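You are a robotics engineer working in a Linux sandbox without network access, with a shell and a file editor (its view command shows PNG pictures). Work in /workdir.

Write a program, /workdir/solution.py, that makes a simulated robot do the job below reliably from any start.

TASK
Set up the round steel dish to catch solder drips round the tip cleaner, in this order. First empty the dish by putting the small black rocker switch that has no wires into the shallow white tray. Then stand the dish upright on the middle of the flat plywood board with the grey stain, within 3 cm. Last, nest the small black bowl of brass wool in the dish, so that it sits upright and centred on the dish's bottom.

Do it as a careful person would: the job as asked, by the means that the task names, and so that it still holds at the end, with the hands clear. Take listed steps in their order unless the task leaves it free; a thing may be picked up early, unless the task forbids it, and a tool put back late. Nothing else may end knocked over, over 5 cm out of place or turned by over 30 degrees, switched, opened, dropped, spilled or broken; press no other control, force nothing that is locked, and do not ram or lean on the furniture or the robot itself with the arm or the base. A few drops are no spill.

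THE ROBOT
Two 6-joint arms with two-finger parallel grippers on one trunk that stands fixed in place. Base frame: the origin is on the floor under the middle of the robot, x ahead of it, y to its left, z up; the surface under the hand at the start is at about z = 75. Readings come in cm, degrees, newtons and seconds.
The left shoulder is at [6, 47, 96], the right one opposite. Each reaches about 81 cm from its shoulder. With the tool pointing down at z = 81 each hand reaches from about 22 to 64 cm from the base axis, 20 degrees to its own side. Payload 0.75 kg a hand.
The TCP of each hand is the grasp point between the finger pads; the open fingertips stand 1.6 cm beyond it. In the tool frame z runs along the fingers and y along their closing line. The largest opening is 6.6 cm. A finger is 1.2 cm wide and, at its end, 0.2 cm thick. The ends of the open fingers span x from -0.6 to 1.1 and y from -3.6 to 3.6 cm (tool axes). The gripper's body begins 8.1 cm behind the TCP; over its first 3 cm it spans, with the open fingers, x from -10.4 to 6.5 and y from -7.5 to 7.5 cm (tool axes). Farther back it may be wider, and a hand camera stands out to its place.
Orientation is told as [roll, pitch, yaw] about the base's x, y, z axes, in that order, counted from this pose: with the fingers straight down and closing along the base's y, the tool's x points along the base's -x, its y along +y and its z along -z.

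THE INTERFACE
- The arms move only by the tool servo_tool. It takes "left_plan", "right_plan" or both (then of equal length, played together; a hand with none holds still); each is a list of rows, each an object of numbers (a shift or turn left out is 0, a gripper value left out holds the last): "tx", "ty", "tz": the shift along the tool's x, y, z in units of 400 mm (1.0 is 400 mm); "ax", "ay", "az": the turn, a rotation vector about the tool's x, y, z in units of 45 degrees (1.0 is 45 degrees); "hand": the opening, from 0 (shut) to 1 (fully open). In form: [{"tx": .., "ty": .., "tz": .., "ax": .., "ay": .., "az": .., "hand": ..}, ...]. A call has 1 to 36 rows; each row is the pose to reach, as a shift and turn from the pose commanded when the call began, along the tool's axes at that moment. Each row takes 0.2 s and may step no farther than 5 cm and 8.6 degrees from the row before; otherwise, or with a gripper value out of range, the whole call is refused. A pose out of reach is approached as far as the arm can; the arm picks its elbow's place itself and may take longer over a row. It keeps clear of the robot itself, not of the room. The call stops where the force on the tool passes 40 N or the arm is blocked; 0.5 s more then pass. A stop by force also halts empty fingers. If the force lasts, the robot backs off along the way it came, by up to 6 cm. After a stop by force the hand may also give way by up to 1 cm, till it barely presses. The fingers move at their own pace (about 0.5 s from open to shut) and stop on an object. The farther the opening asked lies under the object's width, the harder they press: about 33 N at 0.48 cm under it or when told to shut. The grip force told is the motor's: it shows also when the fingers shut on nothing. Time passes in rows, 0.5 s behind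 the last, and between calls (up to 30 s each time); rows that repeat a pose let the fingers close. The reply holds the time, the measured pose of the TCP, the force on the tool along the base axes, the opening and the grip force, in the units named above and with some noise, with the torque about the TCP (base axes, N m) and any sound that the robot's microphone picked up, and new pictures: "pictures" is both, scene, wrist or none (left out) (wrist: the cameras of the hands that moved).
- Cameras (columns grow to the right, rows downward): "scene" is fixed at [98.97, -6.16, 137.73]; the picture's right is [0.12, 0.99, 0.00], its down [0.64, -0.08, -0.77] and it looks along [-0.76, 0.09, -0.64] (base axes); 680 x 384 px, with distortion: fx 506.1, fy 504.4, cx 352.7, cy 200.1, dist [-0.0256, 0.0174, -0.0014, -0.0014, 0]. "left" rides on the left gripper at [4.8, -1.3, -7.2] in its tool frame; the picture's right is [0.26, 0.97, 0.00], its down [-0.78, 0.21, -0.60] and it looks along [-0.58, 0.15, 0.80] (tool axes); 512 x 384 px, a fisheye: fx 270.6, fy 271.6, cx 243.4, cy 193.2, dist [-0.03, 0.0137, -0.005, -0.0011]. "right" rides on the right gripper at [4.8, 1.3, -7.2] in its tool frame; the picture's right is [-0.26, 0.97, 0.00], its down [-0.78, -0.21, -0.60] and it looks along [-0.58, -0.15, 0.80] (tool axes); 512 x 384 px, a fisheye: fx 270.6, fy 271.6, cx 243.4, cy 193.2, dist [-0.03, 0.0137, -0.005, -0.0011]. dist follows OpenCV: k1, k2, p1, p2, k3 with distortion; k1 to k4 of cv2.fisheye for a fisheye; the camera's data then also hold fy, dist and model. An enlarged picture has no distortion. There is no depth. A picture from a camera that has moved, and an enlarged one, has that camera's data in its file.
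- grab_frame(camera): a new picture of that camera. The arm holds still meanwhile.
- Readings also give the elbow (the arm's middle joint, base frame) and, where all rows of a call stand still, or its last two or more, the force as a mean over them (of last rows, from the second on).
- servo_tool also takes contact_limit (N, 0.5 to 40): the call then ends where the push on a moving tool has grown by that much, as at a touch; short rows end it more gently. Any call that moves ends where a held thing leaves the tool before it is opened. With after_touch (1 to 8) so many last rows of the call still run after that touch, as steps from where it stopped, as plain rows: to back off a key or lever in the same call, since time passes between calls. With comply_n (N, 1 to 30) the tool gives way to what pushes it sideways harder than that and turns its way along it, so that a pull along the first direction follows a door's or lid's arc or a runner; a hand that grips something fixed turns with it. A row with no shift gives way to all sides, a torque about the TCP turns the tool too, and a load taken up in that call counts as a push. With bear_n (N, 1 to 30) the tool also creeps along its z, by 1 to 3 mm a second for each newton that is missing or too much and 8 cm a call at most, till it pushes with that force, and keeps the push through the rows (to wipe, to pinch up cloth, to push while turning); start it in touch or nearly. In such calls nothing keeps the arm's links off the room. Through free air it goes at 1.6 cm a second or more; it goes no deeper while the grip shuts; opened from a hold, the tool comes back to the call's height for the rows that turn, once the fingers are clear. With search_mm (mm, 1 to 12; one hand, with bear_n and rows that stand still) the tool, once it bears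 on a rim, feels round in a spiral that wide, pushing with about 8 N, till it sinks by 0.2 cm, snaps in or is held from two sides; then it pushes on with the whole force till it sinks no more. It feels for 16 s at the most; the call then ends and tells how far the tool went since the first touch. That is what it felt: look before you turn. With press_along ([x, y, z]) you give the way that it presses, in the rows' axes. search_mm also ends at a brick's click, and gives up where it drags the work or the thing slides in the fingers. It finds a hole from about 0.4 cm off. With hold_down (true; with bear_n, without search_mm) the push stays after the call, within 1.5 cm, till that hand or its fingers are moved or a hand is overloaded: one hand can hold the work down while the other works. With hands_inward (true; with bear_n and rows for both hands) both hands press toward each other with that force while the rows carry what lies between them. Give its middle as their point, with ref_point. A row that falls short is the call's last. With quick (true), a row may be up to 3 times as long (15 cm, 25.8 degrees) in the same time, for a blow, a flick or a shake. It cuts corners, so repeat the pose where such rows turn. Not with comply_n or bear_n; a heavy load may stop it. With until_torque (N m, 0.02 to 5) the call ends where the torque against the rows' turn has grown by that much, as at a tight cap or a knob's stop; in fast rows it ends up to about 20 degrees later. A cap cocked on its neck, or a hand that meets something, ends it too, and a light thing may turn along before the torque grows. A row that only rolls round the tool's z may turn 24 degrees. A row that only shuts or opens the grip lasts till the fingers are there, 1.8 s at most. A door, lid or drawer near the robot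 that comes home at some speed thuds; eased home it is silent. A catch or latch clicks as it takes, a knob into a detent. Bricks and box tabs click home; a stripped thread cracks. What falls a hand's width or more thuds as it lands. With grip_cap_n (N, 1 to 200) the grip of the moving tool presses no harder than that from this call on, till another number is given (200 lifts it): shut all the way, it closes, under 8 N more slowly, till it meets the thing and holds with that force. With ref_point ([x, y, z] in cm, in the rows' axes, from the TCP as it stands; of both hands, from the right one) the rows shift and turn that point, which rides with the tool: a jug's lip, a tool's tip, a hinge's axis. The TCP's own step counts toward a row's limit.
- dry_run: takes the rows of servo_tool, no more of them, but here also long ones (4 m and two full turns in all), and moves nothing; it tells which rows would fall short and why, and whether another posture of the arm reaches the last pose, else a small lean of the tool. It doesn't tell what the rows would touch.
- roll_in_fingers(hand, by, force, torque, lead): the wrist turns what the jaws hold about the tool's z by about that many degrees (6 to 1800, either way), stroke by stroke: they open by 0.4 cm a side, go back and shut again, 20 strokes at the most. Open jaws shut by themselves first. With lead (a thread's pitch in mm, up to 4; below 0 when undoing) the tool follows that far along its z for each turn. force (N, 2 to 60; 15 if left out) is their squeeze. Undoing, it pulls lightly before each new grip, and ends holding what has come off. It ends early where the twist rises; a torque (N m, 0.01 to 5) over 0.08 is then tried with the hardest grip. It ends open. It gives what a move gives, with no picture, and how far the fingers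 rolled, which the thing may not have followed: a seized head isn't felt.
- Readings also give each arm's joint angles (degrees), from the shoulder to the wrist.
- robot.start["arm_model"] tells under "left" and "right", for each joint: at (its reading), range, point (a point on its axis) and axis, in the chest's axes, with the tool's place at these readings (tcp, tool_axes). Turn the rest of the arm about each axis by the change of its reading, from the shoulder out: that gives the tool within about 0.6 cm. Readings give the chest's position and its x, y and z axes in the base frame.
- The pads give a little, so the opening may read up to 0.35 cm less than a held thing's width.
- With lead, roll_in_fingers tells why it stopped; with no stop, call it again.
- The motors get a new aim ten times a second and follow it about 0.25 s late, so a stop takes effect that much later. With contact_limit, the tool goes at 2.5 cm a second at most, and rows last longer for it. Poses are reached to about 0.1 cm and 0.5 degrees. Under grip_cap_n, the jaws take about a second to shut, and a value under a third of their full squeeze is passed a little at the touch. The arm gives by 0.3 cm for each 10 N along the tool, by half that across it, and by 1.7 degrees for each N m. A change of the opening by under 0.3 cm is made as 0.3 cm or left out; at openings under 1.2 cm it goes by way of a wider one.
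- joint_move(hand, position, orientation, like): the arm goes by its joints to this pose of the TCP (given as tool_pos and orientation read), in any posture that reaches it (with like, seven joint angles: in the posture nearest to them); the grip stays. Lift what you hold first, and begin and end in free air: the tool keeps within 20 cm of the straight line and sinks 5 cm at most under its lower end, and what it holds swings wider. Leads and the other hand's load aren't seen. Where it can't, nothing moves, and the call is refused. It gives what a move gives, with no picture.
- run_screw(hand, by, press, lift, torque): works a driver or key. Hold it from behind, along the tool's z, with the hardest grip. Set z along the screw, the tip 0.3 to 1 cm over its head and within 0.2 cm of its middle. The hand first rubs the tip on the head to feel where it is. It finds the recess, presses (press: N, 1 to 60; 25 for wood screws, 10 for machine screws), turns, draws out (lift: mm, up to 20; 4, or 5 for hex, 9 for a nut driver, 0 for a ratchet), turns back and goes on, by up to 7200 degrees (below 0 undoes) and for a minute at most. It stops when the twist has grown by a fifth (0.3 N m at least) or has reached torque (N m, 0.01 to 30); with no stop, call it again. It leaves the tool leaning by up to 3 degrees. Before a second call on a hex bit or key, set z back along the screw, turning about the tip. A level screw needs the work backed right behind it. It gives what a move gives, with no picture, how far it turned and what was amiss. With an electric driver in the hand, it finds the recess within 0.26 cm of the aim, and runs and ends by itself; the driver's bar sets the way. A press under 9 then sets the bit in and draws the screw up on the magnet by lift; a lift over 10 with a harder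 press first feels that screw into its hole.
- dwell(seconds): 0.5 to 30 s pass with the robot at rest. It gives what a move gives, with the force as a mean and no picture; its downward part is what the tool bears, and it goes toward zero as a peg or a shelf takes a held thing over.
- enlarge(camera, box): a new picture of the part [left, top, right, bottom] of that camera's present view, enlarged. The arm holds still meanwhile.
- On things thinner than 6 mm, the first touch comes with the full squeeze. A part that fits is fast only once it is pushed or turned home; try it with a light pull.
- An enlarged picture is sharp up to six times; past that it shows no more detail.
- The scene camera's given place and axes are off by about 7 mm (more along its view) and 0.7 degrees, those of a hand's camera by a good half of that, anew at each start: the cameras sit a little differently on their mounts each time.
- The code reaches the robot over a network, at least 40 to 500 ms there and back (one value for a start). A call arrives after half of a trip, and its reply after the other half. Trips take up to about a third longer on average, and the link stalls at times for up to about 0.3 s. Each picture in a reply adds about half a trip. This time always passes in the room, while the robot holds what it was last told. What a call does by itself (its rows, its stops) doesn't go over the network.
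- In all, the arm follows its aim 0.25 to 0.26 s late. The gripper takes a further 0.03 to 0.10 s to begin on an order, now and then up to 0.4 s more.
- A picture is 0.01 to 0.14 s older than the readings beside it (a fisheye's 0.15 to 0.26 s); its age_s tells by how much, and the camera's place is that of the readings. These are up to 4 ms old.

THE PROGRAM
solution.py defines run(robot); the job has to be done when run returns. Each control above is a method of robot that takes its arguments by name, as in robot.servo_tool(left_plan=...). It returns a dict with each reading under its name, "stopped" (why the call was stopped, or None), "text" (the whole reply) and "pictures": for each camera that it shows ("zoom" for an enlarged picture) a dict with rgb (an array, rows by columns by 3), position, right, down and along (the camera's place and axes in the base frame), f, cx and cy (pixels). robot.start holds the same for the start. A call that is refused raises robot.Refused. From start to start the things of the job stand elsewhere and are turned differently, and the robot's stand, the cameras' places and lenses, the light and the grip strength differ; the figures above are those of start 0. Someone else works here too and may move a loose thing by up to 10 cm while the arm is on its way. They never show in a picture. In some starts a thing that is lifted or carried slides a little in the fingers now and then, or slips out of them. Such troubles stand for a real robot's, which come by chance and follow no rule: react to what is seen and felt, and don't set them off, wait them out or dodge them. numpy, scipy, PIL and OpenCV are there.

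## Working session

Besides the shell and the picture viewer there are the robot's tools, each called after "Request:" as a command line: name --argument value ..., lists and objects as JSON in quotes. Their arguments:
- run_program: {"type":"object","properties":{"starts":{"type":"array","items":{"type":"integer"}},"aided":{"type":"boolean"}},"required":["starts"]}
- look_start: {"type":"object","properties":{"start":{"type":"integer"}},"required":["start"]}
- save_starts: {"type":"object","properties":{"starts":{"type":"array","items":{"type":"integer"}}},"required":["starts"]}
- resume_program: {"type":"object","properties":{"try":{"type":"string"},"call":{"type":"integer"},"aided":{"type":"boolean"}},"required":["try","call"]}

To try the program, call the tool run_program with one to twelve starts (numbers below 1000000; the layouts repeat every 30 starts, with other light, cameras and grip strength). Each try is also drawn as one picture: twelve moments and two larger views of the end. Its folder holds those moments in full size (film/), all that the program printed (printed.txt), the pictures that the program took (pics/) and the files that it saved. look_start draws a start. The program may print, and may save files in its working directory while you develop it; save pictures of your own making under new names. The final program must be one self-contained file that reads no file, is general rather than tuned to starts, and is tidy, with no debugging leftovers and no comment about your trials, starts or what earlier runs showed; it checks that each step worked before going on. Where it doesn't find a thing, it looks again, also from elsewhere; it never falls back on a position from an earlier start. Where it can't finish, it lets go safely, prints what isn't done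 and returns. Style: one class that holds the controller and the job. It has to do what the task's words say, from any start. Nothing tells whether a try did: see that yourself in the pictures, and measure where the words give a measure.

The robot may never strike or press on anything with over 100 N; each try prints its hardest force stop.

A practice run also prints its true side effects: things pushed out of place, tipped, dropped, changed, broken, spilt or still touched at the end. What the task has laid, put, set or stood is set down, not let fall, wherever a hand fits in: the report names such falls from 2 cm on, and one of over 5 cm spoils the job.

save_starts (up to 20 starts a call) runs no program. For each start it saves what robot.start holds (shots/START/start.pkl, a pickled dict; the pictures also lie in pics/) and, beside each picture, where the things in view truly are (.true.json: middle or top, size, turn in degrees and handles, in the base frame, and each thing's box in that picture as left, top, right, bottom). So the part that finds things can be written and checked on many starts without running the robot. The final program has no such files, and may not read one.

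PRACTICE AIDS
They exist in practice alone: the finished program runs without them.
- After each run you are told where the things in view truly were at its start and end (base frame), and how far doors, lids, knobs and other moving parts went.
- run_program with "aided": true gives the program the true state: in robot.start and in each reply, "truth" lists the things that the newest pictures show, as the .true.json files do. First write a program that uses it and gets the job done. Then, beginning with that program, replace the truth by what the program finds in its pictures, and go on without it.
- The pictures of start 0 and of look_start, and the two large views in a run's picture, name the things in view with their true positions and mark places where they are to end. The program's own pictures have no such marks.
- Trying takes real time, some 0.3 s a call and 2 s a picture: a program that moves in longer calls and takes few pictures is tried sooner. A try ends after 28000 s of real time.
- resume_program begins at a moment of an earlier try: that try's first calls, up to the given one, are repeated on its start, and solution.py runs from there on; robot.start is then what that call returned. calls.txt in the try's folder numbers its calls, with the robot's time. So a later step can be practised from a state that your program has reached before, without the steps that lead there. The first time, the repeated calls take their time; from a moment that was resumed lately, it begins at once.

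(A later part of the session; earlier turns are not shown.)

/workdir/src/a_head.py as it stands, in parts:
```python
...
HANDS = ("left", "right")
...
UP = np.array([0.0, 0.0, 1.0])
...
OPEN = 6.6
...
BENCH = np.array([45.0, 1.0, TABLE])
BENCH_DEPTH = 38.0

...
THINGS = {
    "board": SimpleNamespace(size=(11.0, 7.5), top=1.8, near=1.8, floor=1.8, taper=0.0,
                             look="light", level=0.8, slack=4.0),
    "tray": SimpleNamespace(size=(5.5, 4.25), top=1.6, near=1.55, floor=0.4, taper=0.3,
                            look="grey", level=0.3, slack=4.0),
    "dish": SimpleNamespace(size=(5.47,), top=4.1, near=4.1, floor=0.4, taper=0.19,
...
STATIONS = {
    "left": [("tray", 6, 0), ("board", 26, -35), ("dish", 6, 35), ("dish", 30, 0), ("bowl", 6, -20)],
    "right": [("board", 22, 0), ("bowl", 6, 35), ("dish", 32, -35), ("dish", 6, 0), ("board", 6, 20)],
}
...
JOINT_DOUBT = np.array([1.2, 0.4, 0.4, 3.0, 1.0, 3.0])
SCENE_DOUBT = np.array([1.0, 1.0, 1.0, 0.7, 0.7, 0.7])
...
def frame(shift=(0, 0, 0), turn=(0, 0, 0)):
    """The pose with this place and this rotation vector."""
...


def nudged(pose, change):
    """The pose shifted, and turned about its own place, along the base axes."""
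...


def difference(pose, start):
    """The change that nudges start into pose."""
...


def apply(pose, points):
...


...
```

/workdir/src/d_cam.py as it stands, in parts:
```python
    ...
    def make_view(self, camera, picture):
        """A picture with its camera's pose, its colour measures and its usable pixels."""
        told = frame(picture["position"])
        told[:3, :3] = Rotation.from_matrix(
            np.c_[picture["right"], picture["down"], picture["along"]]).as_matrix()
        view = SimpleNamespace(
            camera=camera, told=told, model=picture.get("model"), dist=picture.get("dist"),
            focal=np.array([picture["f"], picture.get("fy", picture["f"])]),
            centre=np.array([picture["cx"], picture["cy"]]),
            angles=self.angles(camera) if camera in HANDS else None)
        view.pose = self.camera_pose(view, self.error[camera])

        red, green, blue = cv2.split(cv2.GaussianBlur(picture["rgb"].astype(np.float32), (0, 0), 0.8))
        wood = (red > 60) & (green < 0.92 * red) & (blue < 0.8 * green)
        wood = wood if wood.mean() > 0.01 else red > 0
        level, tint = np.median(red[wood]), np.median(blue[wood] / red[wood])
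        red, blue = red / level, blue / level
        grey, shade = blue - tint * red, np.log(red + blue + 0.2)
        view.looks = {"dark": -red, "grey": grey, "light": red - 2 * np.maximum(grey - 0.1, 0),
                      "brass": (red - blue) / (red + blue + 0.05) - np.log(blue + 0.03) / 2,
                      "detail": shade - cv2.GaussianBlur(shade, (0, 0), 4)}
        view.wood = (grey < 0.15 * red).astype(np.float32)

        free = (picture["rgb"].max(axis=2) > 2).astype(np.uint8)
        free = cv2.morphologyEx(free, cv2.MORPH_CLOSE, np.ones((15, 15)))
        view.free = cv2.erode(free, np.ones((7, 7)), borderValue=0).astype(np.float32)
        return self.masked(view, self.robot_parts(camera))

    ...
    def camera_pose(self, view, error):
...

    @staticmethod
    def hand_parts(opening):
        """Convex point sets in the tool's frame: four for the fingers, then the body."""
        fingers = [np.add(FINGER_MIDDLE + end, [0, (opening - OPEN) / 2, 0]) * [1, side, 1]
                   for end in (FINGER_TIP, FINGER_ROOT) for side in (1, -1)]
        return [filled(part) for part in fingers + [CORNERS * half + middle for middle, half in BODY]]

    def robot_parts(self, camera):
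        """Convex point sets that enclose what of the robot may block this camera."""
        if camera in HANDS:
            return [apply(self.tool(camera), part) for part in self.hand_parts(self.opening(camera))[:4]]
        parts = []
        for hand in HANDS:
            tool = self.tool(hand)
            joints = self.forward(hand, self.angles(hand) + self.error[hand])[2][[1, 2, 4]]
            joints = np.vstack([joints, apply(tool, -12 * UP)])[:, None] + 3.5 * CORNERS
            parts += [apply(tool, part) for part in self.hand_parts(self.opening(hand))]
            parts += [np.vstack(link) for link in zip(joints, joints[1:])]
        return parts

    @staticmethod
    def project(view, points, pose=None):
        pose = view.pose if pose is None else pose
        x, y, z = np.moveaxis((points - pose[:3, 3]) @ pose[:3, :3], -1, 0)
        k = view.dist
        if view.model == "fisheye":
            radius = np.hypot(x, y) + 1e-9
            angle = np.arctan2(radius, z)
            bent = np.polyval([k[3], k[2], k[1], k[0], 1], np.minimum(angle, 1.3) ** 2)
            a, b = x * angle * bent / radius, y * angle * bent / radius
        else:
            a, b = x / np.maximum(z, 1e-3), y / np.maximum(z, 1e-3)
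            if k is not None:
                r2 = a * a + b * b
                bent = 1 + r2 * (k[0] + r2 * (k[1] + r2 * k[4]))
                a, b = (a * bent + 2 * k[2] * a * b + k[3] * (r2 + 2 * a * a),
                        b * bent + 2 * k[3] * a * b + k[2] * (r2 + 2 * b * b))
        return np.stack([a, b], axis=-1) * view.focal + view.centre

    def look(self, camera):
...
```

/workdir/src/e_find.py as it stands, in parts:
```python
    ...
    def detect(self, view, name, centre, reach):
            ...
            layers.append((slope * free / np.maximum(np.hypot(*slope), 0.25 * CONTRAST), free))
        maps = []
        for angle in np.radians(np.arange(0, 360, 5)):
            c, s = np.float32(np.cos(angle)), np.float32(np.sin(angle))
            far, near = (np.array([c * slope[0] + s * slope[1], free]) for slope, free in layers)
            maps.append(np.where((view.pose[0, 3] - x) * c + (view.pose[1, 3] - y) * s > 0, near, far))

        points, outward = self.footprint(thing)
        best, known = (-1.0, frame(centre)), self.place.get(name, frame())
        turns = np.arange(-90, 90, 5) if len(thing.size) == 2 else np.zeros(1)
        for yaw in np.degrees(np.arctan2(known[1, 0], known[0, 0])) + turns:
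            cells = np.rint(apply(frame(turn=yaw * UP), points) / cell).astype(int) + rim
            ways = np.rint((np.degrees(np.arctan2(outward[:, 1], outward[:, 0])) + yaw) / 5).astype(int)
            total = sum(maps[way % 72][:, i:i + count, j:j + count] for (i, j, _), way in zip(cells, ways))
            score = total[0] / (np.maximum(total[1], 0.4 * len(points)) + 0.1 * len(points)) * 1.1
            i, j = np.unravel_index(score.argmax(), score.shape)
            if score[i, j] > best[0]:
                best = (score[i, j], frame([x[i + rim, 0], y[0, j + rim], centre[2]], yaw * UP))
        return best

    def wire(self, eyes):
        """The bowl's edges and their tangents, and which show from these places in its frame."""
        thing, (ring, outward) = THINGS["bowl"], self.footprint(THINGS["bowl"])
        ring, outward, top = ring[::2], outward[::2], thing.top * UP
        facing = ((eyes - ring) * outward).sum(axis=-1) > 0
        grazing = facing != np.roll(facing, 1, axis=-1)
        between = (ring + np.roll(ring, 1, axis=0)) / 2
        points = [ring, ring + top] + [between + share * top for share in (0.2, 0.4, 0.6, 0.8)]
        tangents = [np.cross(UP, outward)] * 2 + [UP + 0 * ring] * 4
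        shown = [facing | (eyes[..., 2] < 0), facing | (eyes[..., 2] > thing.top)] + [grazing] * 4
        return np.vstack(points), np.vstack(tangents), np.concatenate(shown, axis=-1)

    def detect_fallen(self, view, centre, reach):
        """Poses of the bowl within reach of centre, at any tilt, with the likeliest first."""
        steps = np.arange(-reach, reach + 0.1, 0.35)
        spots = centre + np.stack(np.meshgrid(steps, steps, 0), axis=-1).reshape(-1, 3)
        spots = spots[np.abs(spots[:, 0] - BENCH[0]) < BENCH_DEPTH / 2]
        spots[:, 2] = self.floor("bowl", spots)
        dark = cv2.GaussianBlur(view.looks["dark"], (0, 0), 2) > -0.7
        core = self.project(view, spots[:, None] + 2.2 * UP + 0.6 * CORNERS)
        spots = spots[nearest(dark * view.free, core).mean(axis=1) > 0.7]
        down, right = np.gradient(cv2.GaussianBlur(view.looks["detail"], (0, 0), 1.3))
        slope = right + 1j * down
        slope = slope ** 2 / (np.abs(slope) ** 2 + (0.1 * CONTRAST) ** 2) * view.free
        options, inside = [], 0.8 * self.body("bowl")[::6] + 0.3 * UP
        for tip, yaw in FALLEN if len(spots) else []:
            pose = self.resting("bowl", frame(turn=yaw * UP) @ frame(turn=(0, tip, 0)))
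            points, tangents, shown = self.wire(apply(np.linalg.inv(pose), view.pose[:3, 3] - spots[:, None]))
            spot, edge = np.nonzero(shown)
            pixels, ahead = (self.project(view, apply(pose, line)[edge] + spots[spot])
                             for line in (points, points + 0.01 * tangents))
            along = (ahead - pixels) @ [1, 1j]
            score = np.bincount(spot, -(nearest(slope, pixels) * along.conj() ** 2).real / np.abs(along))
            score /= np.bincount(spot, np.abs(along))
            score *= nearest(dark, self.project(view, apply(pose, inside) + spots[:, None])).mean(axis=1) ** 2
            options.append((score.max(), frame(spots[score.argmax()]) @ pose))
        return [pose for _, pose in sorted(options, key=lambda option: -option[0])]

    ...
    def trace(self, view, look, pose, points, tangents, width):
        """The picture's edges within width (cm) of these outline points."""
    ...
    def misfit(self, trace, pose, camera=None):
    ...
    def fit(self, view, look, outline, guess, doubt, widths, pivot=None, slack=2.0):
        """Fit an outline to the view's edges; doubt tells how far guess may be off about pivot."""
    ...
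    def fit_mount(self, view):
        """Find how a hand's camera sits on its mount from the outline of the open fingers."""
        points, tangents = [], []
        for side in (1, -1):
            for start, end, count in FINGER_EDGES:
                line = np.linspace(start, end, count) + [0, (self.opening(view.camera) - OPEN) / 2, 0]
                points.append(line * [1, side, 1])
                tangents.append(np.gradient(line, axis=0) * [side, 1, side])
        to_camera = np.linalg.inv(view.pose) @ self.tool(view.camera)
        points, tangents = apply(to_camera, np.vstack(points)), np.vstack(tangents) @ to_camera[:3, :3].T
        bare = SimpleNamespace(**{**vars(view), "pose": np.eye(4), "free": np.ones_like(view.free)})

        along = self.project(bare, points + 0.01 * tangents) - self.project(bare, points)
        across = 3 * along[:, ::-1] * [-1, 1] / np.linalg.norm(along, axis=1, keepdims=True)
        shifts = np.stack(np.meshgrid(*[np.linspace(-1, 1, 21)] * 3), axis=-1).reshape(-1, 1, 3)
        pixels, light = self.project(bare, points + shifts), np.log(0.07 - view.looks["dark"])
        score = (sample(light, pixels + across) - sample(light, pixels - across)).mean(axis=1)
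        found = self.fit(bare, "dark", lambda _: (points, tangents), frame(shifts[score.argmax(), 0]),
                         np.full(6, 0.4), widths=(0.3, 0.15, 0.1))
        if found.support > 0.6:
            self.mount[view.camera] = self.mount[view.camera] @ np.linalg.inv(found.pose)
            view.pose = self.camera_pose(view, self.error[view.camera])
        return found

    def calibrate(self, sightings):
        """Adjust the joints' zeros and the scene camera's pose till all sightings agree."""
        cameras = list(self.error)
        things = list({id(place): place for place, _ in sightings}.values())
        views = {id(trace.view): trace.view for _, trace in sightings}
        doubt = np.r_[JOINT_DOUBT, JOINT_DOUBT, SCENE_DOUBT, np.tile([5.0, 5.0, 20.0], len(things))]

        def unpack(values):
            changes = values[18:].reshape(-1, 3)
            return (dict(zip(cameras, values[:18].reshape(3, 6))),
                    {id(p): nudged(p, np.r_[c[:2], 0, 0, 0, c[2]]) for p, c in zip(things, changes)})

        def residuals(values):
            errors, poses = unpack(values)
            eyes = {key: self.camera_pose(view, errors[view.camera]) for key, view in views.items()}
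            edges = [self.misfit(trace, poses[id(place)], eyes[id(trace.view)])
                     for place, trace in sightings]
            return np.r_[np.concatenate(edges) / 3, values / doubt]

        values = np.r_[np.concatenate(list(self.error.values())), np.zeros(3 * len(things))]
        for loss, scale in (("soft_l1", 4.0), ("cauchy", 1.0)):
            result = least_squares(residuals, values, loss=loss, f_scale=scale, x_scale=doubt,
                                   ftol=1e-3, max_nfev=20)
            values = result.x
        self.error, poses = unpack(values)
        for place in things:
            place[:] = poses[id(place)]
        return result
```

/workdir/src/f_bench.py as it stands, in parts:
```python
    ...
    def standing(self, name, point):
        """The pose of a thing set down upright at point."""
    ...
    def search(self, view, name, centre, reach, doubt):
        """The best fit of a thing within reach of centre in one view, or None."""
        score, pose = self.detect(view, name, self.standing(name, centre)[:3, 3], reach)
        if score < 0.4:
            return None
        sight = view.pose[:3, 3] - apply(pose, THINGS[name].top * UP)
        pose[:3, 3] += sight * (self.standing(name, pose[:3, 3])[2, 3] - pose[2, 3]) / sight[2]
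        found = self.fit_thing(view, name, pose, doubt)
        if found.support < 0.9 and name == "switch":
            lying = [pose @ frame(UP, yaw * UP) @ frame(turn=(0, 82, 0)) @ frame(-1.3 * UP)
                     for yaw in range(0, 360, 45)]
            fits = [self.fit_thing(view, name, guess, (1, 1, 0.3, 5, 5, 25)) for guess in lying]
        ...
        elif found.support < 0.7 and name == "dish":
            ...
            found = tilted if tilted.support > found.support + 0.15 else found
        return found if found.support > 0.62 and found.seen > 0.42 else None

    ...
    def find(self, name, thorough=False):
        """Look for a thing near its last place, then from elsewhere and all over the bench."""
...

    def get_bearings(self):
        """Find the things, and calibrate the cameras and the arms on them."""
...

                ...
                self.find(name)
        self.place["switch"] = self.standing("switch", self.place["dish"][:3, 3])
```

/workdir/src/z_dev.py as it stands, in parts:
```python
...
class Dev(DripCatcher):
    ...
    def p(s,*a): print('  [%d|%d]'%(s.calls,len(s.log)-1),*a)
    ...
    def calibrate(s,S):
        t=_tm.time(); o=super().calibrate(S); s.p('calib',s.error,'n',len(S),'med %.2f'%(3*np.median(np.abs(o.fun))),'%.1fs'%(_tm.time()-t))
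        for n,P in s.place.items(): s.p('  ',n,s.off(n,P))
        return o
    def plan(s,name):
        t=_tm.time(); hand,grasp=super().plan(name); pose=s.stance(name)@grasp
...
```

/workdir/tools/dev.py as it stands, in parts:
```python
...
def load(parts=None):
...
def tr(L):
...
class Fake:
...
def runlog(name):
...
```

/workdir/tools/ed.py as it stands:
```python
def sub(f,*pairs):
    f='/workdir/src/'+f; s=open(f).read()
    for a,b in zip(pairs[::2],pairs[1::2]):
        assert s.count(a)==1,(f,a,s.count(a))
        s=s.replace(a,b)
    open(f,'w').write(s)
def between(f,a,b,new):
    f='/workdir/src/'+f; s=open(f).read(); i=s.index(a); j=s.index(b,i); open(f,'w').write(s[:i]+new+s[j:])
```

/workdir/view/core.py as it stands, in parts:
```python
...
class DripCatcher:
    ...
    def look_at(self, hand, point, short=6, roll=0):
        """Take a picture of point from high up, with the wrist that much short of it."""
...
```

```bash
cd /workdir/tools; python3 - <<'E'
from ed import *
sub('d_cam.py','view.wood = (grey < 0.15 * red).astype(np.float32)','view.wood = ((grey < 0.15 * red) & (red > 0.3)).astype(np.float32)')
sub('a_head.py','BENCH_DEPTH = 38.0','BENCH_X = (24.0, 64.0)','level=0.3, slack=4.0','level=0.2, slack=4.0')
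sub('e_find.py','spots = spots[np.abs(spots[:, 0] - BENCH[0]) < BENCH_DEPTH / 2]','spots = spots[(spots[:, 0] > BENCH_X[0]) & (spots[:, 0] < BENCH_X[1])]')
between('e_find.py','        best, known = (-1.0','    def wire(','''        best, known = (-1.0, frame(centre)), self.place.get(name, frame())
        x, y = x[rim:-rim, rim:-rim], y[rim:-rim, rim:-rim]
        allowed = (x > BENCH_X[0]) & (x < BENCH_X[1]) if len(thing.size) == 2 else 1
        for turn in range(-90, 90, 5) if len(thing.size) == 2 else [0]:
            yaw = turn + np.degrees(np.arctan2(known[1, 0], known[0, 0]))
            cells = np.rint(apply(frame(turn=yaw * UP), points) / cell).astype(int) + rim
            ways = np.rint((np.degrees(np.arctan2(outward[:, 1], outward[:, 0])) + yaw) / 5).astype(int)
            total = sum(maps[way % 72][:, i:i + count, j:j + count] for (i, j, _), way in zip(cells, ways))
            score = total[0] / (np.maximum(total[1], 0.4 * len(points)) + 0.1 * len(points)) * 1.1
            score = score * allowed - (name in self.place) * abs(turn) / 900
            if score.max() > best[0]:
                spot = score.argmax()
                best = (score.max(), frame([x.flat[spot], y.flat[spot], centre[2]], yaw * UP))
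        return best

''')
sub('f_bench.py','found.seen > 0.42 else None','found.seen > (0.42 if reach < 20 else 0.75) else None')
between('f_bench.py','    def get_bearings(self):','        self.place["switch"] =','''    @staticmethod
    def agreeing(fits):
        """Of these fits of one thing, the group that bears each other out best."""
        groups = [[other for other in fits
                   if np.linalg.norm(difference(other.pose, fit.pose) * [1, 1, 0, 0, 0, 0.3]) < 6] for fit in fits]
        return max(groups, key=lambda group: sum((fit.support - 0.5) * fit.seen for fit in group), default=[])

    def get_bearings(self):
        """Find the things, and calibrate the cameras and the arms on them."""
        sightings = {name: [] for name in THINGS if name != "switch"}

        def record(view, doubt):
            for name, fits in sightings.items():
                found = self.search(view, name, self.place[name][:3, 3], 6, doubt) if fits else None
                if not found and len(self.agreeing(fits)) < 2:
                    found = self.search(view, name, BENCH, 32, doubt)
                if found:
                    fits.append(found)
                    pose = self.agreeing(fits)[0].pose
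                    yaw = np.degrees(np.arctan2(pose[1, 0], pose[0, 0]))
                    self.place[name] = self.standing(name, pose[:3, 3]) @ frame(turn=yaw * UP)

        for hand in HANDS:
            self.grip(hand, OPEN)
            self.park(hand)
        record(self.zoom(BENCH, 36), (2, 2, 0.3, 1, 1, 10))
        for hand in HANDS:
            for name, short, roll in STATIONS[hand]:
                view = self.look_at(hand, self.place.get(name, frame(BENCH))[:3, 3], short, roll)
                self.fit_mount(view)
                record(view, (2, 2, 2, 4, 4, 10))
        if not self.place:
            raise RuntimeError("I can't see the things on the bench")
        self.calibrate({name: [fit.trace for fit in self.agreeing(sightings[name])] for name in self.place})
        self.park("right")
        for name in sightings:
            if name not in self.place:
                self.find(name)
''')
between('e_find.py','    def calibrate(self, sightings):','        values = np.r_[np.concatenate','''    def calibrate(self, traces):
        """Adjust the joints' zeros, the scene camera and the things' places till all traces agree."""
        views = {id(trace.view): trace.view for group in traces.values() for trace in group}
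        doubt = np.r_[JOINT_DOUBT, JOINT_DOUBT, SCENE_DOUBT, np.tile([5.0, 5.0, 20.0], len(traces))]

        def unpack(values):
            changes = zip(traces, values[18:].reshape(-1, 3))
            return (dict(zip(self.error, values[:18].reshape(3, 6))),
                    {name: nudged(self.place[name], np.r_[x, y, 0, 0, 0, yaw]) for name, (x, y, yaw) in changes})

        def residuals(values):
            errors, poses = unpack(values)
            eyes = {key: self.camera_pose(view, errors[view.camera]) for key, view in views.items()}
            edges = [self.misfit(trace, poses[name], eyes[id(trace.view)])
                     for name, group in traces.items() for trace in group]
            return np.r_[np.concatenate(edges) / 3, values / doubt]

''')
s=open('../src/e_find.py').read(); i=s.index('        values = np.r_[np.concatenate')
open('../src/e_find.py','w').write(s[:i]+'''        values = np.zeros(len(doubt))
        for loss, scale in (("soft_l1", 4.0), ("cauchy", 1.0)):
            values = least_squares(residuals, values, loss=loss, f_scale=scale, x_scale=doubt,
                                   ftol=1e-3, max_nfev=20).x
        self.error, self.place = unpack(values)

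''')
sub('e_find.py','''            view.pose = self.camera_pose(view, self.error[view.camera])
        return found
''','''            view.pose = self.camera_pose(view, self.error[view.camera])
''')
sub('z_dev.py',"""o=super().calibrate(S); s.p('calib',s.error,'n',len(S),'med %.2f'%(3*np.median(np.abs(o.fun))),""","""super().calibrate(S); s.p('calib',s.error,'n',{k:len(v) for k,v in S.items()},""","        return o\n","")
E
cat > w18.py <<'E'
from dev import *
import sys
K=load()
def yaw(P): return np.degrees(np.arctan2(P[1,0],P[0,0]))
runs=sorted(glob.glob('/workdir/runs/01[34]_*'))[int(sys.argv[1])::2]
for run in runs:
    run=run.split('/')[-1]; start,log=runlog(run); T=tr(start['truth']); 
    for e in log[:12]:
        for k,t in e['truth'].items(): T.setdefault(k,t)
    class C(K.DripCatcher):
        i=0
        def nxt(s,*a):
            e=log[s.i]; s.i+=1; s.reading=e['reading']; return s.make_view(e['cam'],e['pic'])
        zoom=look_at=nxt
        def grip(s,*a): pass
        park=grip
        def calibrate(s,S): s.n={k:len(v) for k,v in S.items()}; super().calibrate(S)
    c=C(Fake(start)); t0=time.time(); c.get_bearings()
    print(run[4:],' | '.join('%s n%d %s%s'%(n,c.n[n],c.place[n][:2,3]-T[n]['centre'][:2],' y%.0f'%((yaw(c.place[n])-T[n]['yaw']+90)%180-90) if n in('board','tray') else '') for n in c.n),'%.0fs'%(time.time()-t0),flush=True)
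E
(python3 w18.py 0 > /tmp/a.txt &  python3 w18.py 1 > /tmp/b.txt; wait); cat /tmp/a.txt /tmp/b.txt
```

```text
start2 board n6 [0.11 0.14] y0 | tray n5 [-0.   0.2] y0 | dish n11 [0.01 0.26] | bowl n9 [0.21 0.2 ] 11s
start4 board n7 [-0.  -0.2] y0 | tray n7 [-0.02 -0.24] y-0 | dish n11 [-0.07 -0.32] | bowl n10 [ 0.01 -0.35] 13s
start6 board n5 [ 0.12 -0.16] y0 | tray n6 [ 0.22 -0.23] y-0 | dish n11 [ 0.17 -0.29] | bowl n9 [ 0.15 -0.32] 8s
start10 board n7 [0.43 0.14] y1 | tray n3 [0.33 0.16] y-0 | dish n9 [0.29 0.37] | bowl n10 [0.46 0.28] 8s
start12 board n8 [0.36 0.01] y1 | tray n4 [0.26 0.  ] y1 | dish n10 [0.22 0.13] | bowl n11 [0.36 0.12] 9s
start14 board n6 [ 0.49 -0.11] y0 | tray n4 [ 0.49 -0.03] y-0 | dish n11 [ 0.4  -0.15] | bowl n9 [ 0.42 -0.14] 9s
start16 board n8 [ 0.22 -0.39] y-0 | tray n6 [ 0.27 -0.4 ] y-0 | dish n11 [ 0.14 -0.46] | bowl n10 [ 0.15 -0.51] 13s
start18 board n6 [0.35 0.4 ] y1 | tray n4 [-0.01  0.35] y1 | dish n11 [0.08 0.65] | bowl n8 [0.48 0.59] 13s
start8 board n6 [0.02 0.11] y0 | tray n5 [-0.12  0.17] y0 | dish n10 [-0.08  0.16] | bowl n11 [0.03 0.11] 11s
start3 board n6 [-0.52 -0.12] y0 | tray n5 [-0.46 -0.2 ] y-0 | dish n10 [-0.55 -0.18] | bowl n11 [-0.53 -0.17] 9s
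start5 board n6 [-0.65  0.08] y0 | tray n6 [-0.77  0.11] y0 | dish n11 [-0.76  0.16] | bowl n9 [-0.57  0.16] 13s
start7 board n6 [0.17 0.1 ] y-0 | tray n6 [0.04 0.05] y0 | dish n10 [0.04 0.08] | bowl n10 [0.18 0.11] 10s
start11 board n8 [-0.36  0.25] y2 | tray n6 [-0.89  0.42] y1 | dish n10 [-0.63  0.69] | bowl n6 [-0.14  0.48] 8s
start13 board n6 [0.18 0.11] y-0 | tray n4 [0.21 0.18] y1 | dish n11 [0.11 0.2 ] | bowl n10 [0.25 0.19] 9s
start15 board n5 [-0.22  0.24] y1 | tray n7 [-0.51  0.3 ] y1 | dish n10 [-0.45  0.51] | bowl n9 [-0.12  0.49] 9s
start17 board n5 [0.42 0.26] y0 | tray n5 [0.54 0.01] y-0 | dish n10 [0.4  0.15] | bowl n9 [0.4  0.22] 12s
start19 board n4 [-0.36  0.23] y-0 | tray n5 [-0.47  0.27] y-0 | dish n11 [-0.49  0.28] | bowl n9 [-0.39  0.3 ] 11s
start9 board n7 [-0.1   0.35] y0 | tray n5 [-0.44  0.45] y1 | dish n11 [-0.28  0.62] | bowl n8 [0.07 0.54] 10s
```

```bash
cd /workdir && ls && rm -f resume.json && sh tools/mk.sh && wc -l solution.py src/*.py && cat tools/mk.sh tools/brief.sh tools/cfg.sh
```

```text
__pycache__
pics
resume.json
runs
shots
solution.py
src
src_old1
src_old2
start0
tools
view
  1214 solution.py
   191 src/a_head.py
    58 src/b_arm.py
   112 src/c_move.py
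    98 src/d_cam.py
   239 src/e_find.py
   188 src/f_bench.py
   236 src/g_job.py
    92 src/z_dev.py
  2428 total
#!/bin/sh
cd /workdir; cat src/[a-z]_*.py > solution.py; python3 -m py_compile solution.py
#!/bin/sh
grep "PLAN\|FALLEN\|truth\|touch\|grip .* 0 \|hold\|see .* $2\|!!\|trim False\|Stopped" /workdir/runs/$1/printed.txt | cut -c1-${3:-140}
#!/bin/sh
# cfg.sh run entry done code
python3 - "$@" <<'P'
import sys,json
json.dump(dict(run=sys.argv[1],entry=int(sys.argv[2]),done=sys.argv[3].split(',') if sys.argv[3] else [],code=sys.argv[4]),open('/workdir/resume.json','w'))
P
sh /workdir/tools/mk.sh
```

```bash
cd /workdir && cat src/a_head.py src/b_arm.py src/c_move.py
```

```text
"""Set up the steel dish to catch solder drips round the tip cleaner.

The switch goes from the dish into the tray, the dish onto the middle of the
board, and the bowl of brass wool into the dish.

Lengths are in cm and angles in degrees. A pose is a 4 x 4 matrix in the base
frame; the pose of a thing is that of the middle of its underside.
"""
from itertools import product
from types import SimpleNamespace

import cv2
import numpy as np
from scipy.optimize import least_squares, lsq_linear
from scipy.spatial.transform import Rotation

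HANDS = ("left", "right")
OTHER = {"left": "right", "right": "left"}
SIDE = {"left": 1, "right": -1}
JOINTS = [0, 1, 3, 4, 5, 6]
UP = np.array([0.0, 0.0, 1.0])
TABLE = 75.0
OPEN = 6.6
HAND = 20.0
STRAIGHTEST = 14.0
BENCH = np.array([45.0, 1.0, TABLE])
BENCH_X = (24.0, 64.0)

# What goes onto or into what, in this order.
STEPS = {"switch": "tray", "dish": "board", "bowl": "dish"}

# size: the radius or half sides. top, near, floor: the heights of the top edge, of
# the edge that bounds the thing on the camera's side and of its bearing face.
# taper: how much narrower it gets for each cm down. look: how it differs from the
# wooden table. level: the least of that measure just inside its outline. slack: by
# how many times a picture's noise its edges may be off.
THINGS = {
    "board": SimpleNamespace(size=(11.0, 7.5), top=1.8, near=1.8, floor=1.8, taper=0.0,
                             look="light", level=0.8, slack=4.0),
    "tray": SimpleNamespace(size=(5.5, 4.25), top=1.6, near=1.55, floor=0.4, taper=0.3,
                            look="grey", level=0.2, slack=4.0),
    "dish": SimpleNamespace(size=(5.47,), top=4.1, near=4.1, floor=0.4, taper=0.19,
                            look="grey", level=0.1, slack=2.0),
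    "bowl": SimpleNamespace(size=(3.0,), top=2.8, near=0.0, floor=2.8, taper=0.0,
                            look="dark", level=-0.6, slack=2.0),
    "switch": SimpleNamespace(size=(1.16,), top=2.0, near=0.7, floor=2.0, taper=0.18,
                              look="dark", level=-0.45, slack=2.0),
}
MOUTH = SimpleNamespace(size=(2.92,), top=2.8, near=2.8, taper=0.0, look="brass", level=1.2)
WIRE = SimpleNamespace(look="detail")

# The tilts and headings at which to look for a fallen bowl; its outline is alike from both ends.
FALLEN = [(tip, yaw) for tip, count in ((90, 32), (105, 24), (120, 24), (135, 18), (150, 12), (165, 6), (180, 1))
          for yaw in np.arange(0, 180 if tip == 90 else 360, 360 / count)]

# What turns the bowl over in its own frame, and the tilts at which to let go of it when it is held
# from its top, its side or its underside; from these it settles a quarter turn nearer upright.
FLIP = np.array([[1.0, 0, 0, 0], [0, -1, 0, 0], [0, 0, -1, MOUTH.top], [0, 0, 0, 1]])
LET_GO = [(0,), (35, 45, 55), (90, 104)]

# The opening that goes round each thing, the force that holds it, and the
# openings that show it to be held.
GRIPS = {
    "switch": SimpleNamespace(opening=3.2, force=12, held=(1.2, 2.7)),
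    "dish": SimpleNamespace(opening=2.6, force=200, held=(0.06, 1.2)),
    "bowl": SimpleNamespace(opening=OPEN, force=20, held=(2.0, 6.4)),
}
CONTRAST = 0.12

# How far short of a grasp the hand stops to look.
APPROACH = (10, 4.5, 2.5, 0)

# How far off centre the dish and the bowl may stand.
CENTRED = {"dish": 1.8, "bowl": 0.55}

# A place that both hands reach, the cost of setting a thing down there on its
# way, and the cost from which on a pose can't be taken.
BETWEEN = np.array([41.0, 0.0, TABLE])
DETOUR = 6.0
HOPELESS = 16.0

# What each hand looks at to calibrate, how far short of it, and with what roll.
STATIONS = {
    "left": [("tray", 6, 0), ("board", 26, -35), ("dish", 6, 35), ("dish", 30, 0), ("bowl", 6, -20)],
    "right": [("board", 22, 0), ("bowl", 6, 35), ("dish", 32, -35), ("dish", 6, 0), ("board", 6, 20)],
}

# How far the joints' zeros and the scene camera's pose may be off.
JOINT_DOUBT = np.array([1.2, 0.4, 0.4, 3.0, 1.0, 3.0])
SCENE_DOUBT = np.array([1.0, 1.0, 1.0, 0.7, 0.7, 0.7])

# Friction holds each joint this far behind its aim. The shoulder's lag grows with
# its angle: the table gives angles, and the lag there while it falls and rises.
LAG = np.array([0.1, 0.0, 0.15, 0.12, 0.17, 0.15])
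SHOULDER_LAG = ([-10, 19, 40, 60], [-0.9, -1.2, -2.2, -2.4], [0.8, 0.8, 0.3, 0.25])

# The point between the pads that grips, in the tool's frame.
PADS = np.array([0.25, 0.0, 0.7])

# The open finger on the tool's +y side: the edges that the hand's camera sees,
# and corners that enclose its blade and its root.
FINGER_EDGES = [
    ((1.587, 5.049, -1.989), (0.890, 3.700, 1.352), 14),
    ((0.601, 3.300, 1.692), (0.101, 3.300, 1.698), 5),
    ((-0.245, 3.326, 1.414), (-1.788, 3.738, -2.996), 16),
]
FINGER_TIP = [(-0.15, 3.3, 1.7), (0.85, 3.3, 1.7), (0.85, 3.55, 1.7), (-0.15, 3.55, 1.7)]
FINGER_MIDDLE = [(-1.8, 3.75, -3.0), (-1.8, 5.45, -3.0), (2.0, 4.0, -3.0), (1.85, 5.45, -3.0)]
FINGER_ROOT = [(2.2, 4.2, -4.4), (2.2, 6.6, -4.4), (-1.8, 4.4, -7.5), (-1.8, 7.2, -7.5)]

# The gripper's body and its camera, as the middles and half sides of boxes.
BODY = [((0, 0, -9.0), (3.0, 7.5, 2.0)), ((-2, 0, -11.0), (8.5, 3.0, 4.0))]
CORNERS = np.array(np.meshgrid([-1, 1], [-1, 1], [-1, 1])).reshape(3, -1).T


def frame(shift=(0, 0, 0), turn=(0, 0, 0)):
    """The pose with this place and this rotation vector."""
    pose = np.eye(4)
    pose[:3, :3] = cv2.Rodrigues(np.radians(np.array(turn, float)))[0]
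    pose[:3, 3] = shift
    return pose


def nudged(pose, change):
    """The pose shifted, and turned about its own place, along the base axes."""
    result = frame(turn=change[3:]) @ pose
    result[:3, 3] = pose[:3, 3] + change[:3]
    return result


def difference(pose, start):
    """The change that nudges start into pose."""
    turn = Rotation.from_matrix(pose[:3, :3] @ start[:3, :3].T).as_rotvec(degrees=True)
    return np.r_[pose[:3, 3] - start[:3, 3], turn]


def apply(pose, points):
    return np.asarray(points, float) @ pose[:3, :3].T + pose[:3, 3]


def pointing(point, heading, lean, roll=0.0):
    """The tool's pose with the fingers down, leaning towards heading."""
    return frame(point, heading * UP) @ frame(turn=(0, 180 - lean, 0)) @ frame(turn=roll * UP)


def tilt(pose):
    return np.degrees(np.arccos(np.clip(pose[2, 2], -1, 1)))


def quarters(grasp):
    """0 for a grasp from a thing's top, 1 for one from its side and 2 for one from its underside."""
    return 1 + round(grasp[2, 2])


def unit(vectors):
    return vectors / (np.linalg.norm(vectors, axis=-1, keepdims=True) + 1e-9)


def filled(corners):
    """Points spread through the convex body with these corners."""
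    first, second = np.triu_indices(len(corners), 1)
    shares = np.linspace(0, 1, 7)[:, None, None]
    return (corners[first] * shares + corners[second] * (1 - shares)).reshape(-1, 3)


def sample(image, pixels):
    pixels = np.clip(pixels, -1e4, 1e4).astype(np.float32)
    return cv2.remap(image, pixels, None, cv2.INTER_LINEAR)


def nearest(image, pixels):
    cells = np.clip(np.rint(pixels), 0, np.subtract(image.shape[::-1], 1)).astype(int)
    return image[cells[..., 1], cells[..., 0]]


class DripCatcher:
    """Controller and job."""

    def __init__(self, robot):
        self.robot = robot
        self.reading = robot.start
        self.arms = {hand: self.read_arm(hand) for hand in HANDS}
        self.way = {hand: np.zeros(6) for hand in HANDS}
        self.aim = {hand: self.told_pose(hand) for hand in HANDS}
        self.mount = {hand: np.eye(4) for hand in HANDS}
        self.error = {camera: np.zeros(6) for camera in HANDS + ("scene",)}
        self.place = {}
        self.held = {}
        self.done = set()
        self.dropped = set()

    # ------------------------------------------------------------ arm model

    def read_arm(self, hand):
        model = self.robot.start["arm_model"][hand]
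        chest = np.array(self.robot.start["chest position"])
        axes = np.array(model["axis"])[JOINTS]
        tool = frame(chest + model["tcp"])
        tool[:3, :3] = Rotation.from_matrix(np.array(model["tool_axes"]).T).as_matrix()
        limits = np.array(model["range"])[JOINTS] + [1.0, -1.0]
        limits[2, 0] = STRAIGHTEST
        return SimpleNamespace(
            at=np.array(model["at"])[JOINTS], limits=limits.T,
            axes=axes / np.linalg.norm(axes, axis=1, keepdims=True),
            points=np.array(model["point"])[JOINTS] + chest, tool=tool)

    def angles(self, hand):
        return np.array(self.reading[hand + "_joint angles"])[JOINTS]

    def forward(self, hand, angles):
        """The tool's pose at these joint angles, and the joints' axes and places."""
        arm, link, axes, points = self.arms[hand], np.eye(4), [], []
        for axis, point, angle in zip(arm.axes, arm.points, angles - arm.at):
            axes.append(link[:3, :3] @ axis)
            points.append(apply(link, point))
            joint = frame(turn=axis * angle)
            joint[:3, 3] = point - joint[:3, :3] @ point
            link = link @ joint
        return link @ arm.tool, np.array(axes), np.array(points)

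    def inverse(self, hand, goal, angles):
        """The joint angles near the given ones that bring the tool closest to goal."""
        for _ in range(30):
            pose, axes, points = self.forward(hand, angles)
            jacobian = np.c_[np.radians(np.cross(axes, pose[:3, 3] - points)), axes]
            bounds = np.clip(self.arms[hand].limits - angles, -20, 20)
            step = lsq_linear(jacobian.T, difference(goal, pose), bounds, "bvls").x
            angles = angles + step
            if np.abs(step).max() < 0.005:
                break
        return angles

    def told_pose(self, hand):
        pose = frame(self.reading[hand + "_tool_pos"])
        turn = Rotation.from_euler("xyz", self.reading[hand + "_orientation"], degrees=True)
        pose[:3, :3] = turn.as_matrix() @ np.diag([-1.0, 1.0, -1.0])
        return pose

    def correction(self, hand, angles, error):
        """What takes a told pose to the true one if the joint readings are off by error."""
        true, told = self.forward(hand, angles + error)[0], self.forward(hand, angles)[0]
        return true @ np.linalg.inv(told)

    def tool(self, hand):
        return self.correction(hand, self.angles(hand), self.error[hand]) @ self.told_pose(hand)

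    def opening(self, hand):
        return self.reading[hand + "_grip_width"]

    # --------------------------------------------------------------- motion

    @staticmethod
    def lag(angles, way):
        """How far the joints trail their aims after moving this way (1 up, -1 down)."""
        falling, rising = (np.interp(angles[1], SHOULDER_LAG[0], lags) for lags in SHOULDER_LAG[1:])
        lag = LAG * way
        lag[1] = np.interp(way[1], [-1, 1], [falling, rising])
        return lag

    def follow(self, hand, poses):
        """Run the tool through these poses, leading each joint by its lag. False if stopped."""
        error, angles, way, aims = self.error[hand], self.angles(hand), self.way[hand], [self.aim[hand]]
        offset = difference(aims[0], self.forward(hand, angles + self.lag(angles, way))[0])
        for pose in poses:
            step = self.inverse(hand, pose, angles + error) - error - angles
            step[np.abs(step) < np.where(step * way > 0, 0.02, 0.1)] = 0
            angles, way = angles + step, np.where(step == 0, way, np.sign(step))
            aim = nudged(self.forward(hand, angles + self.lag(angles, way))[0], offset)
            last, stride = aims[-1], difference(aim, aims[-1])
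            count = int(max(np.linalg.norm(stride[:3]) / 4, np.linalg.norm(stride[3:]) / 7)) + 1
            aims += [nudged(last, stride * (part + 1) / count) for part in range(count)]
        self.way[hand] = way
        return self.send(hand, aims[1:])

    def send(self, hand, aims):
        for first in range(0, len(aims), 36):
            origin, rows = np.linalg.inv(self.aim[hand]), []
            for aim in aims[first:first + 36]:
                values = difference(origin @ aim, np.eye(4)) / [40, 40, 40, 45, 45, 45]
                rows.append(dict(zip(("tx", "ty", "tz", "ax", "ay", "az"), values.tolist())))
            self.reading, self.aim[hand] = self.robot.servo_tool(**{hand + "_plan": rows}), aim
            if self.reading["stopped"] or "out of reach" in self.reading["text"]:
                self.aim[hand], self.way[hand] = self.told_pose(hand), np.zeros(6)
                return False
        return True

    def line(self, hand, goal, pace):
        """Poses from here to goal that start and end gently, at most pace (cm) apart."""
        start = self.tool(hand)
        change = difference(goal, start)
        length = max(np.linalg.norm(change[:3]), np.linalg.norm(change[3:]) / 2.5)
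        share = np.linspace(0, 1, int(1.5 * length / pace) + 3)[1:]
        return [nudged(start, change * s * s * (3 - 2 * s)) for s in share]

    def trim(self, hand, goal, depth=0.2):
        """Close in on goal by swinging the wrist alone, which moves most finely."""
        for _ in range(6):
            tool = self.tool(hand)
            x, y, z = apply(np.linalg.inv(tool), goal[:3, 3])
            if np.hypot(x, y) < 0.1 and abs(z) < depth:
                return True
            swing = frame(-HAND * UP, np.degrees([-y, x, 0]) / HAND) @ frame(HAND * UP)
            pose = tool @ swing if abs(z) < depth and np.hypot(x, y) < 0.6 else goal
            if np.linalg.norm([x, y, z]) > 1.5 or not self.follow(hand, [pose] * 2):
                return False
        return np.linalg.norm(self.tool(hand)[:3, 3] - goal[:3, 3]) < 2 * depth

    def move(self, hand, goal, pace=2.0):
        return self.follow(hand, self.line(hand, goal, pace))

    def grip(self, hand, width, force=200):
        rows = [{"hand": width / OPEN}] * 2
        self.reading = self.robot.servo_tool(**{hand + "_plan": rows}, grip_cap_n=force)

    def strain(self, hand, pose):
        """How awkward a pose is for an arm: about 0 when easy, over 10 when out of reach."""
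        arm = self.arms[hand]
        upper, fore, tool = np.linalg.norm(
            np.diff(np.vstack([arm.points[[1, 2, 4]], arm.tool[:3, 3]]), axis=0), axis=1)
        x, y, z = apply(pose, -tool * UP) - arm.points[1]
        span = np.linalg.norm([x, y, z])
        inner = np.array([span ** 2 + upper ** 2 - fore ** 2, span ** 2 + fore ** 2 - upper ** 2])
        inner = np.arccos(np.minimum(inner / (2 * span * np.array([upper, fore])), 1.0))
        lift, slope = np.degrees(inner + np.arcsin(z / span) * np.array([1, -1]))
        heading = frame(turn=np.degrees(np.arctan2(y, x)) * UP)
        ahead, aside, above = (heading @ frame(turn=(0, slope, 0)))[:3, :3].T @ pose[:3, 2]
        bend, twist = np.degrees([np.arccos(ahead), np.arctan2(aside, -above)])
        roll = np.degrees(np.arccos(np.clip(-heading[:3, 0] @ pose[:3, 0], -1, 1)))
        slack = upper + fore - span
        excess = [(3.3 - slack) / 0.7, (6 - slack) / 3, (15 - lift) / 2, (22 - bend) / 8,
                  (bend - 105) / 5, abs(twist) / 50, roll / 150, (roll - 105) / 10]
        return (np.maximum(excess, 0) ** 2).sum()

    def heading(self, hand, point):
        x, y, _ = point - self.arms[hand].points[1]
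        return np.degrees(np.arctan2(y, x))

    def withdraw(self, hand):
        """Draw the hand back along its fingers till it is above all things."""
        tool = self.tool(hand)
        if tool[2, 3] < TABLE + 10:
            self.move(hand, tool @ frame(UP * (TABLE + 11 - tool[2, 3]) / min(tool[2, 2], -0.6)), 0.8)

    def park(self, hand):
        """Take the hand out of the other's and the cameras' way."""
        self.withdraw(hand)
        point = np.array([26.0, SIDE[hand] * 30.0, TABLE + 27])
        if np.linalg.norm(self.tool(hand)[:3, 3] - point) > 3:
            self.move(hand, pointing(point, self.heading(hand, point), 0), 2.5)

    def look_at(self, hand, point, short=6, roll=0):
        """Take a picture of point from high up, with the wrist that much short of it."""
        self.park(OTHER[hand])
        self.withdraw(hand)
        shoulder, heading = self.arms[hand].points[1], self.heading(hand, point)
        distance = np.linalg.norm((point - shoulder)[:2])
        out = np.clip(distance - short, 28, 52)
        lean = np.clip(np.degrees(np.arctan2(distance - 4 - out, 37)), 0, 28)
        wrist = apply(frame([*shoulder[:2], TABLE + 37], heading * UP), [out, 0, 0])
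        self.move(hand, pointing(wrist, heading, lean, roll) @ frame(HAND * UP), 2.5)
        return self.look(hand)
```

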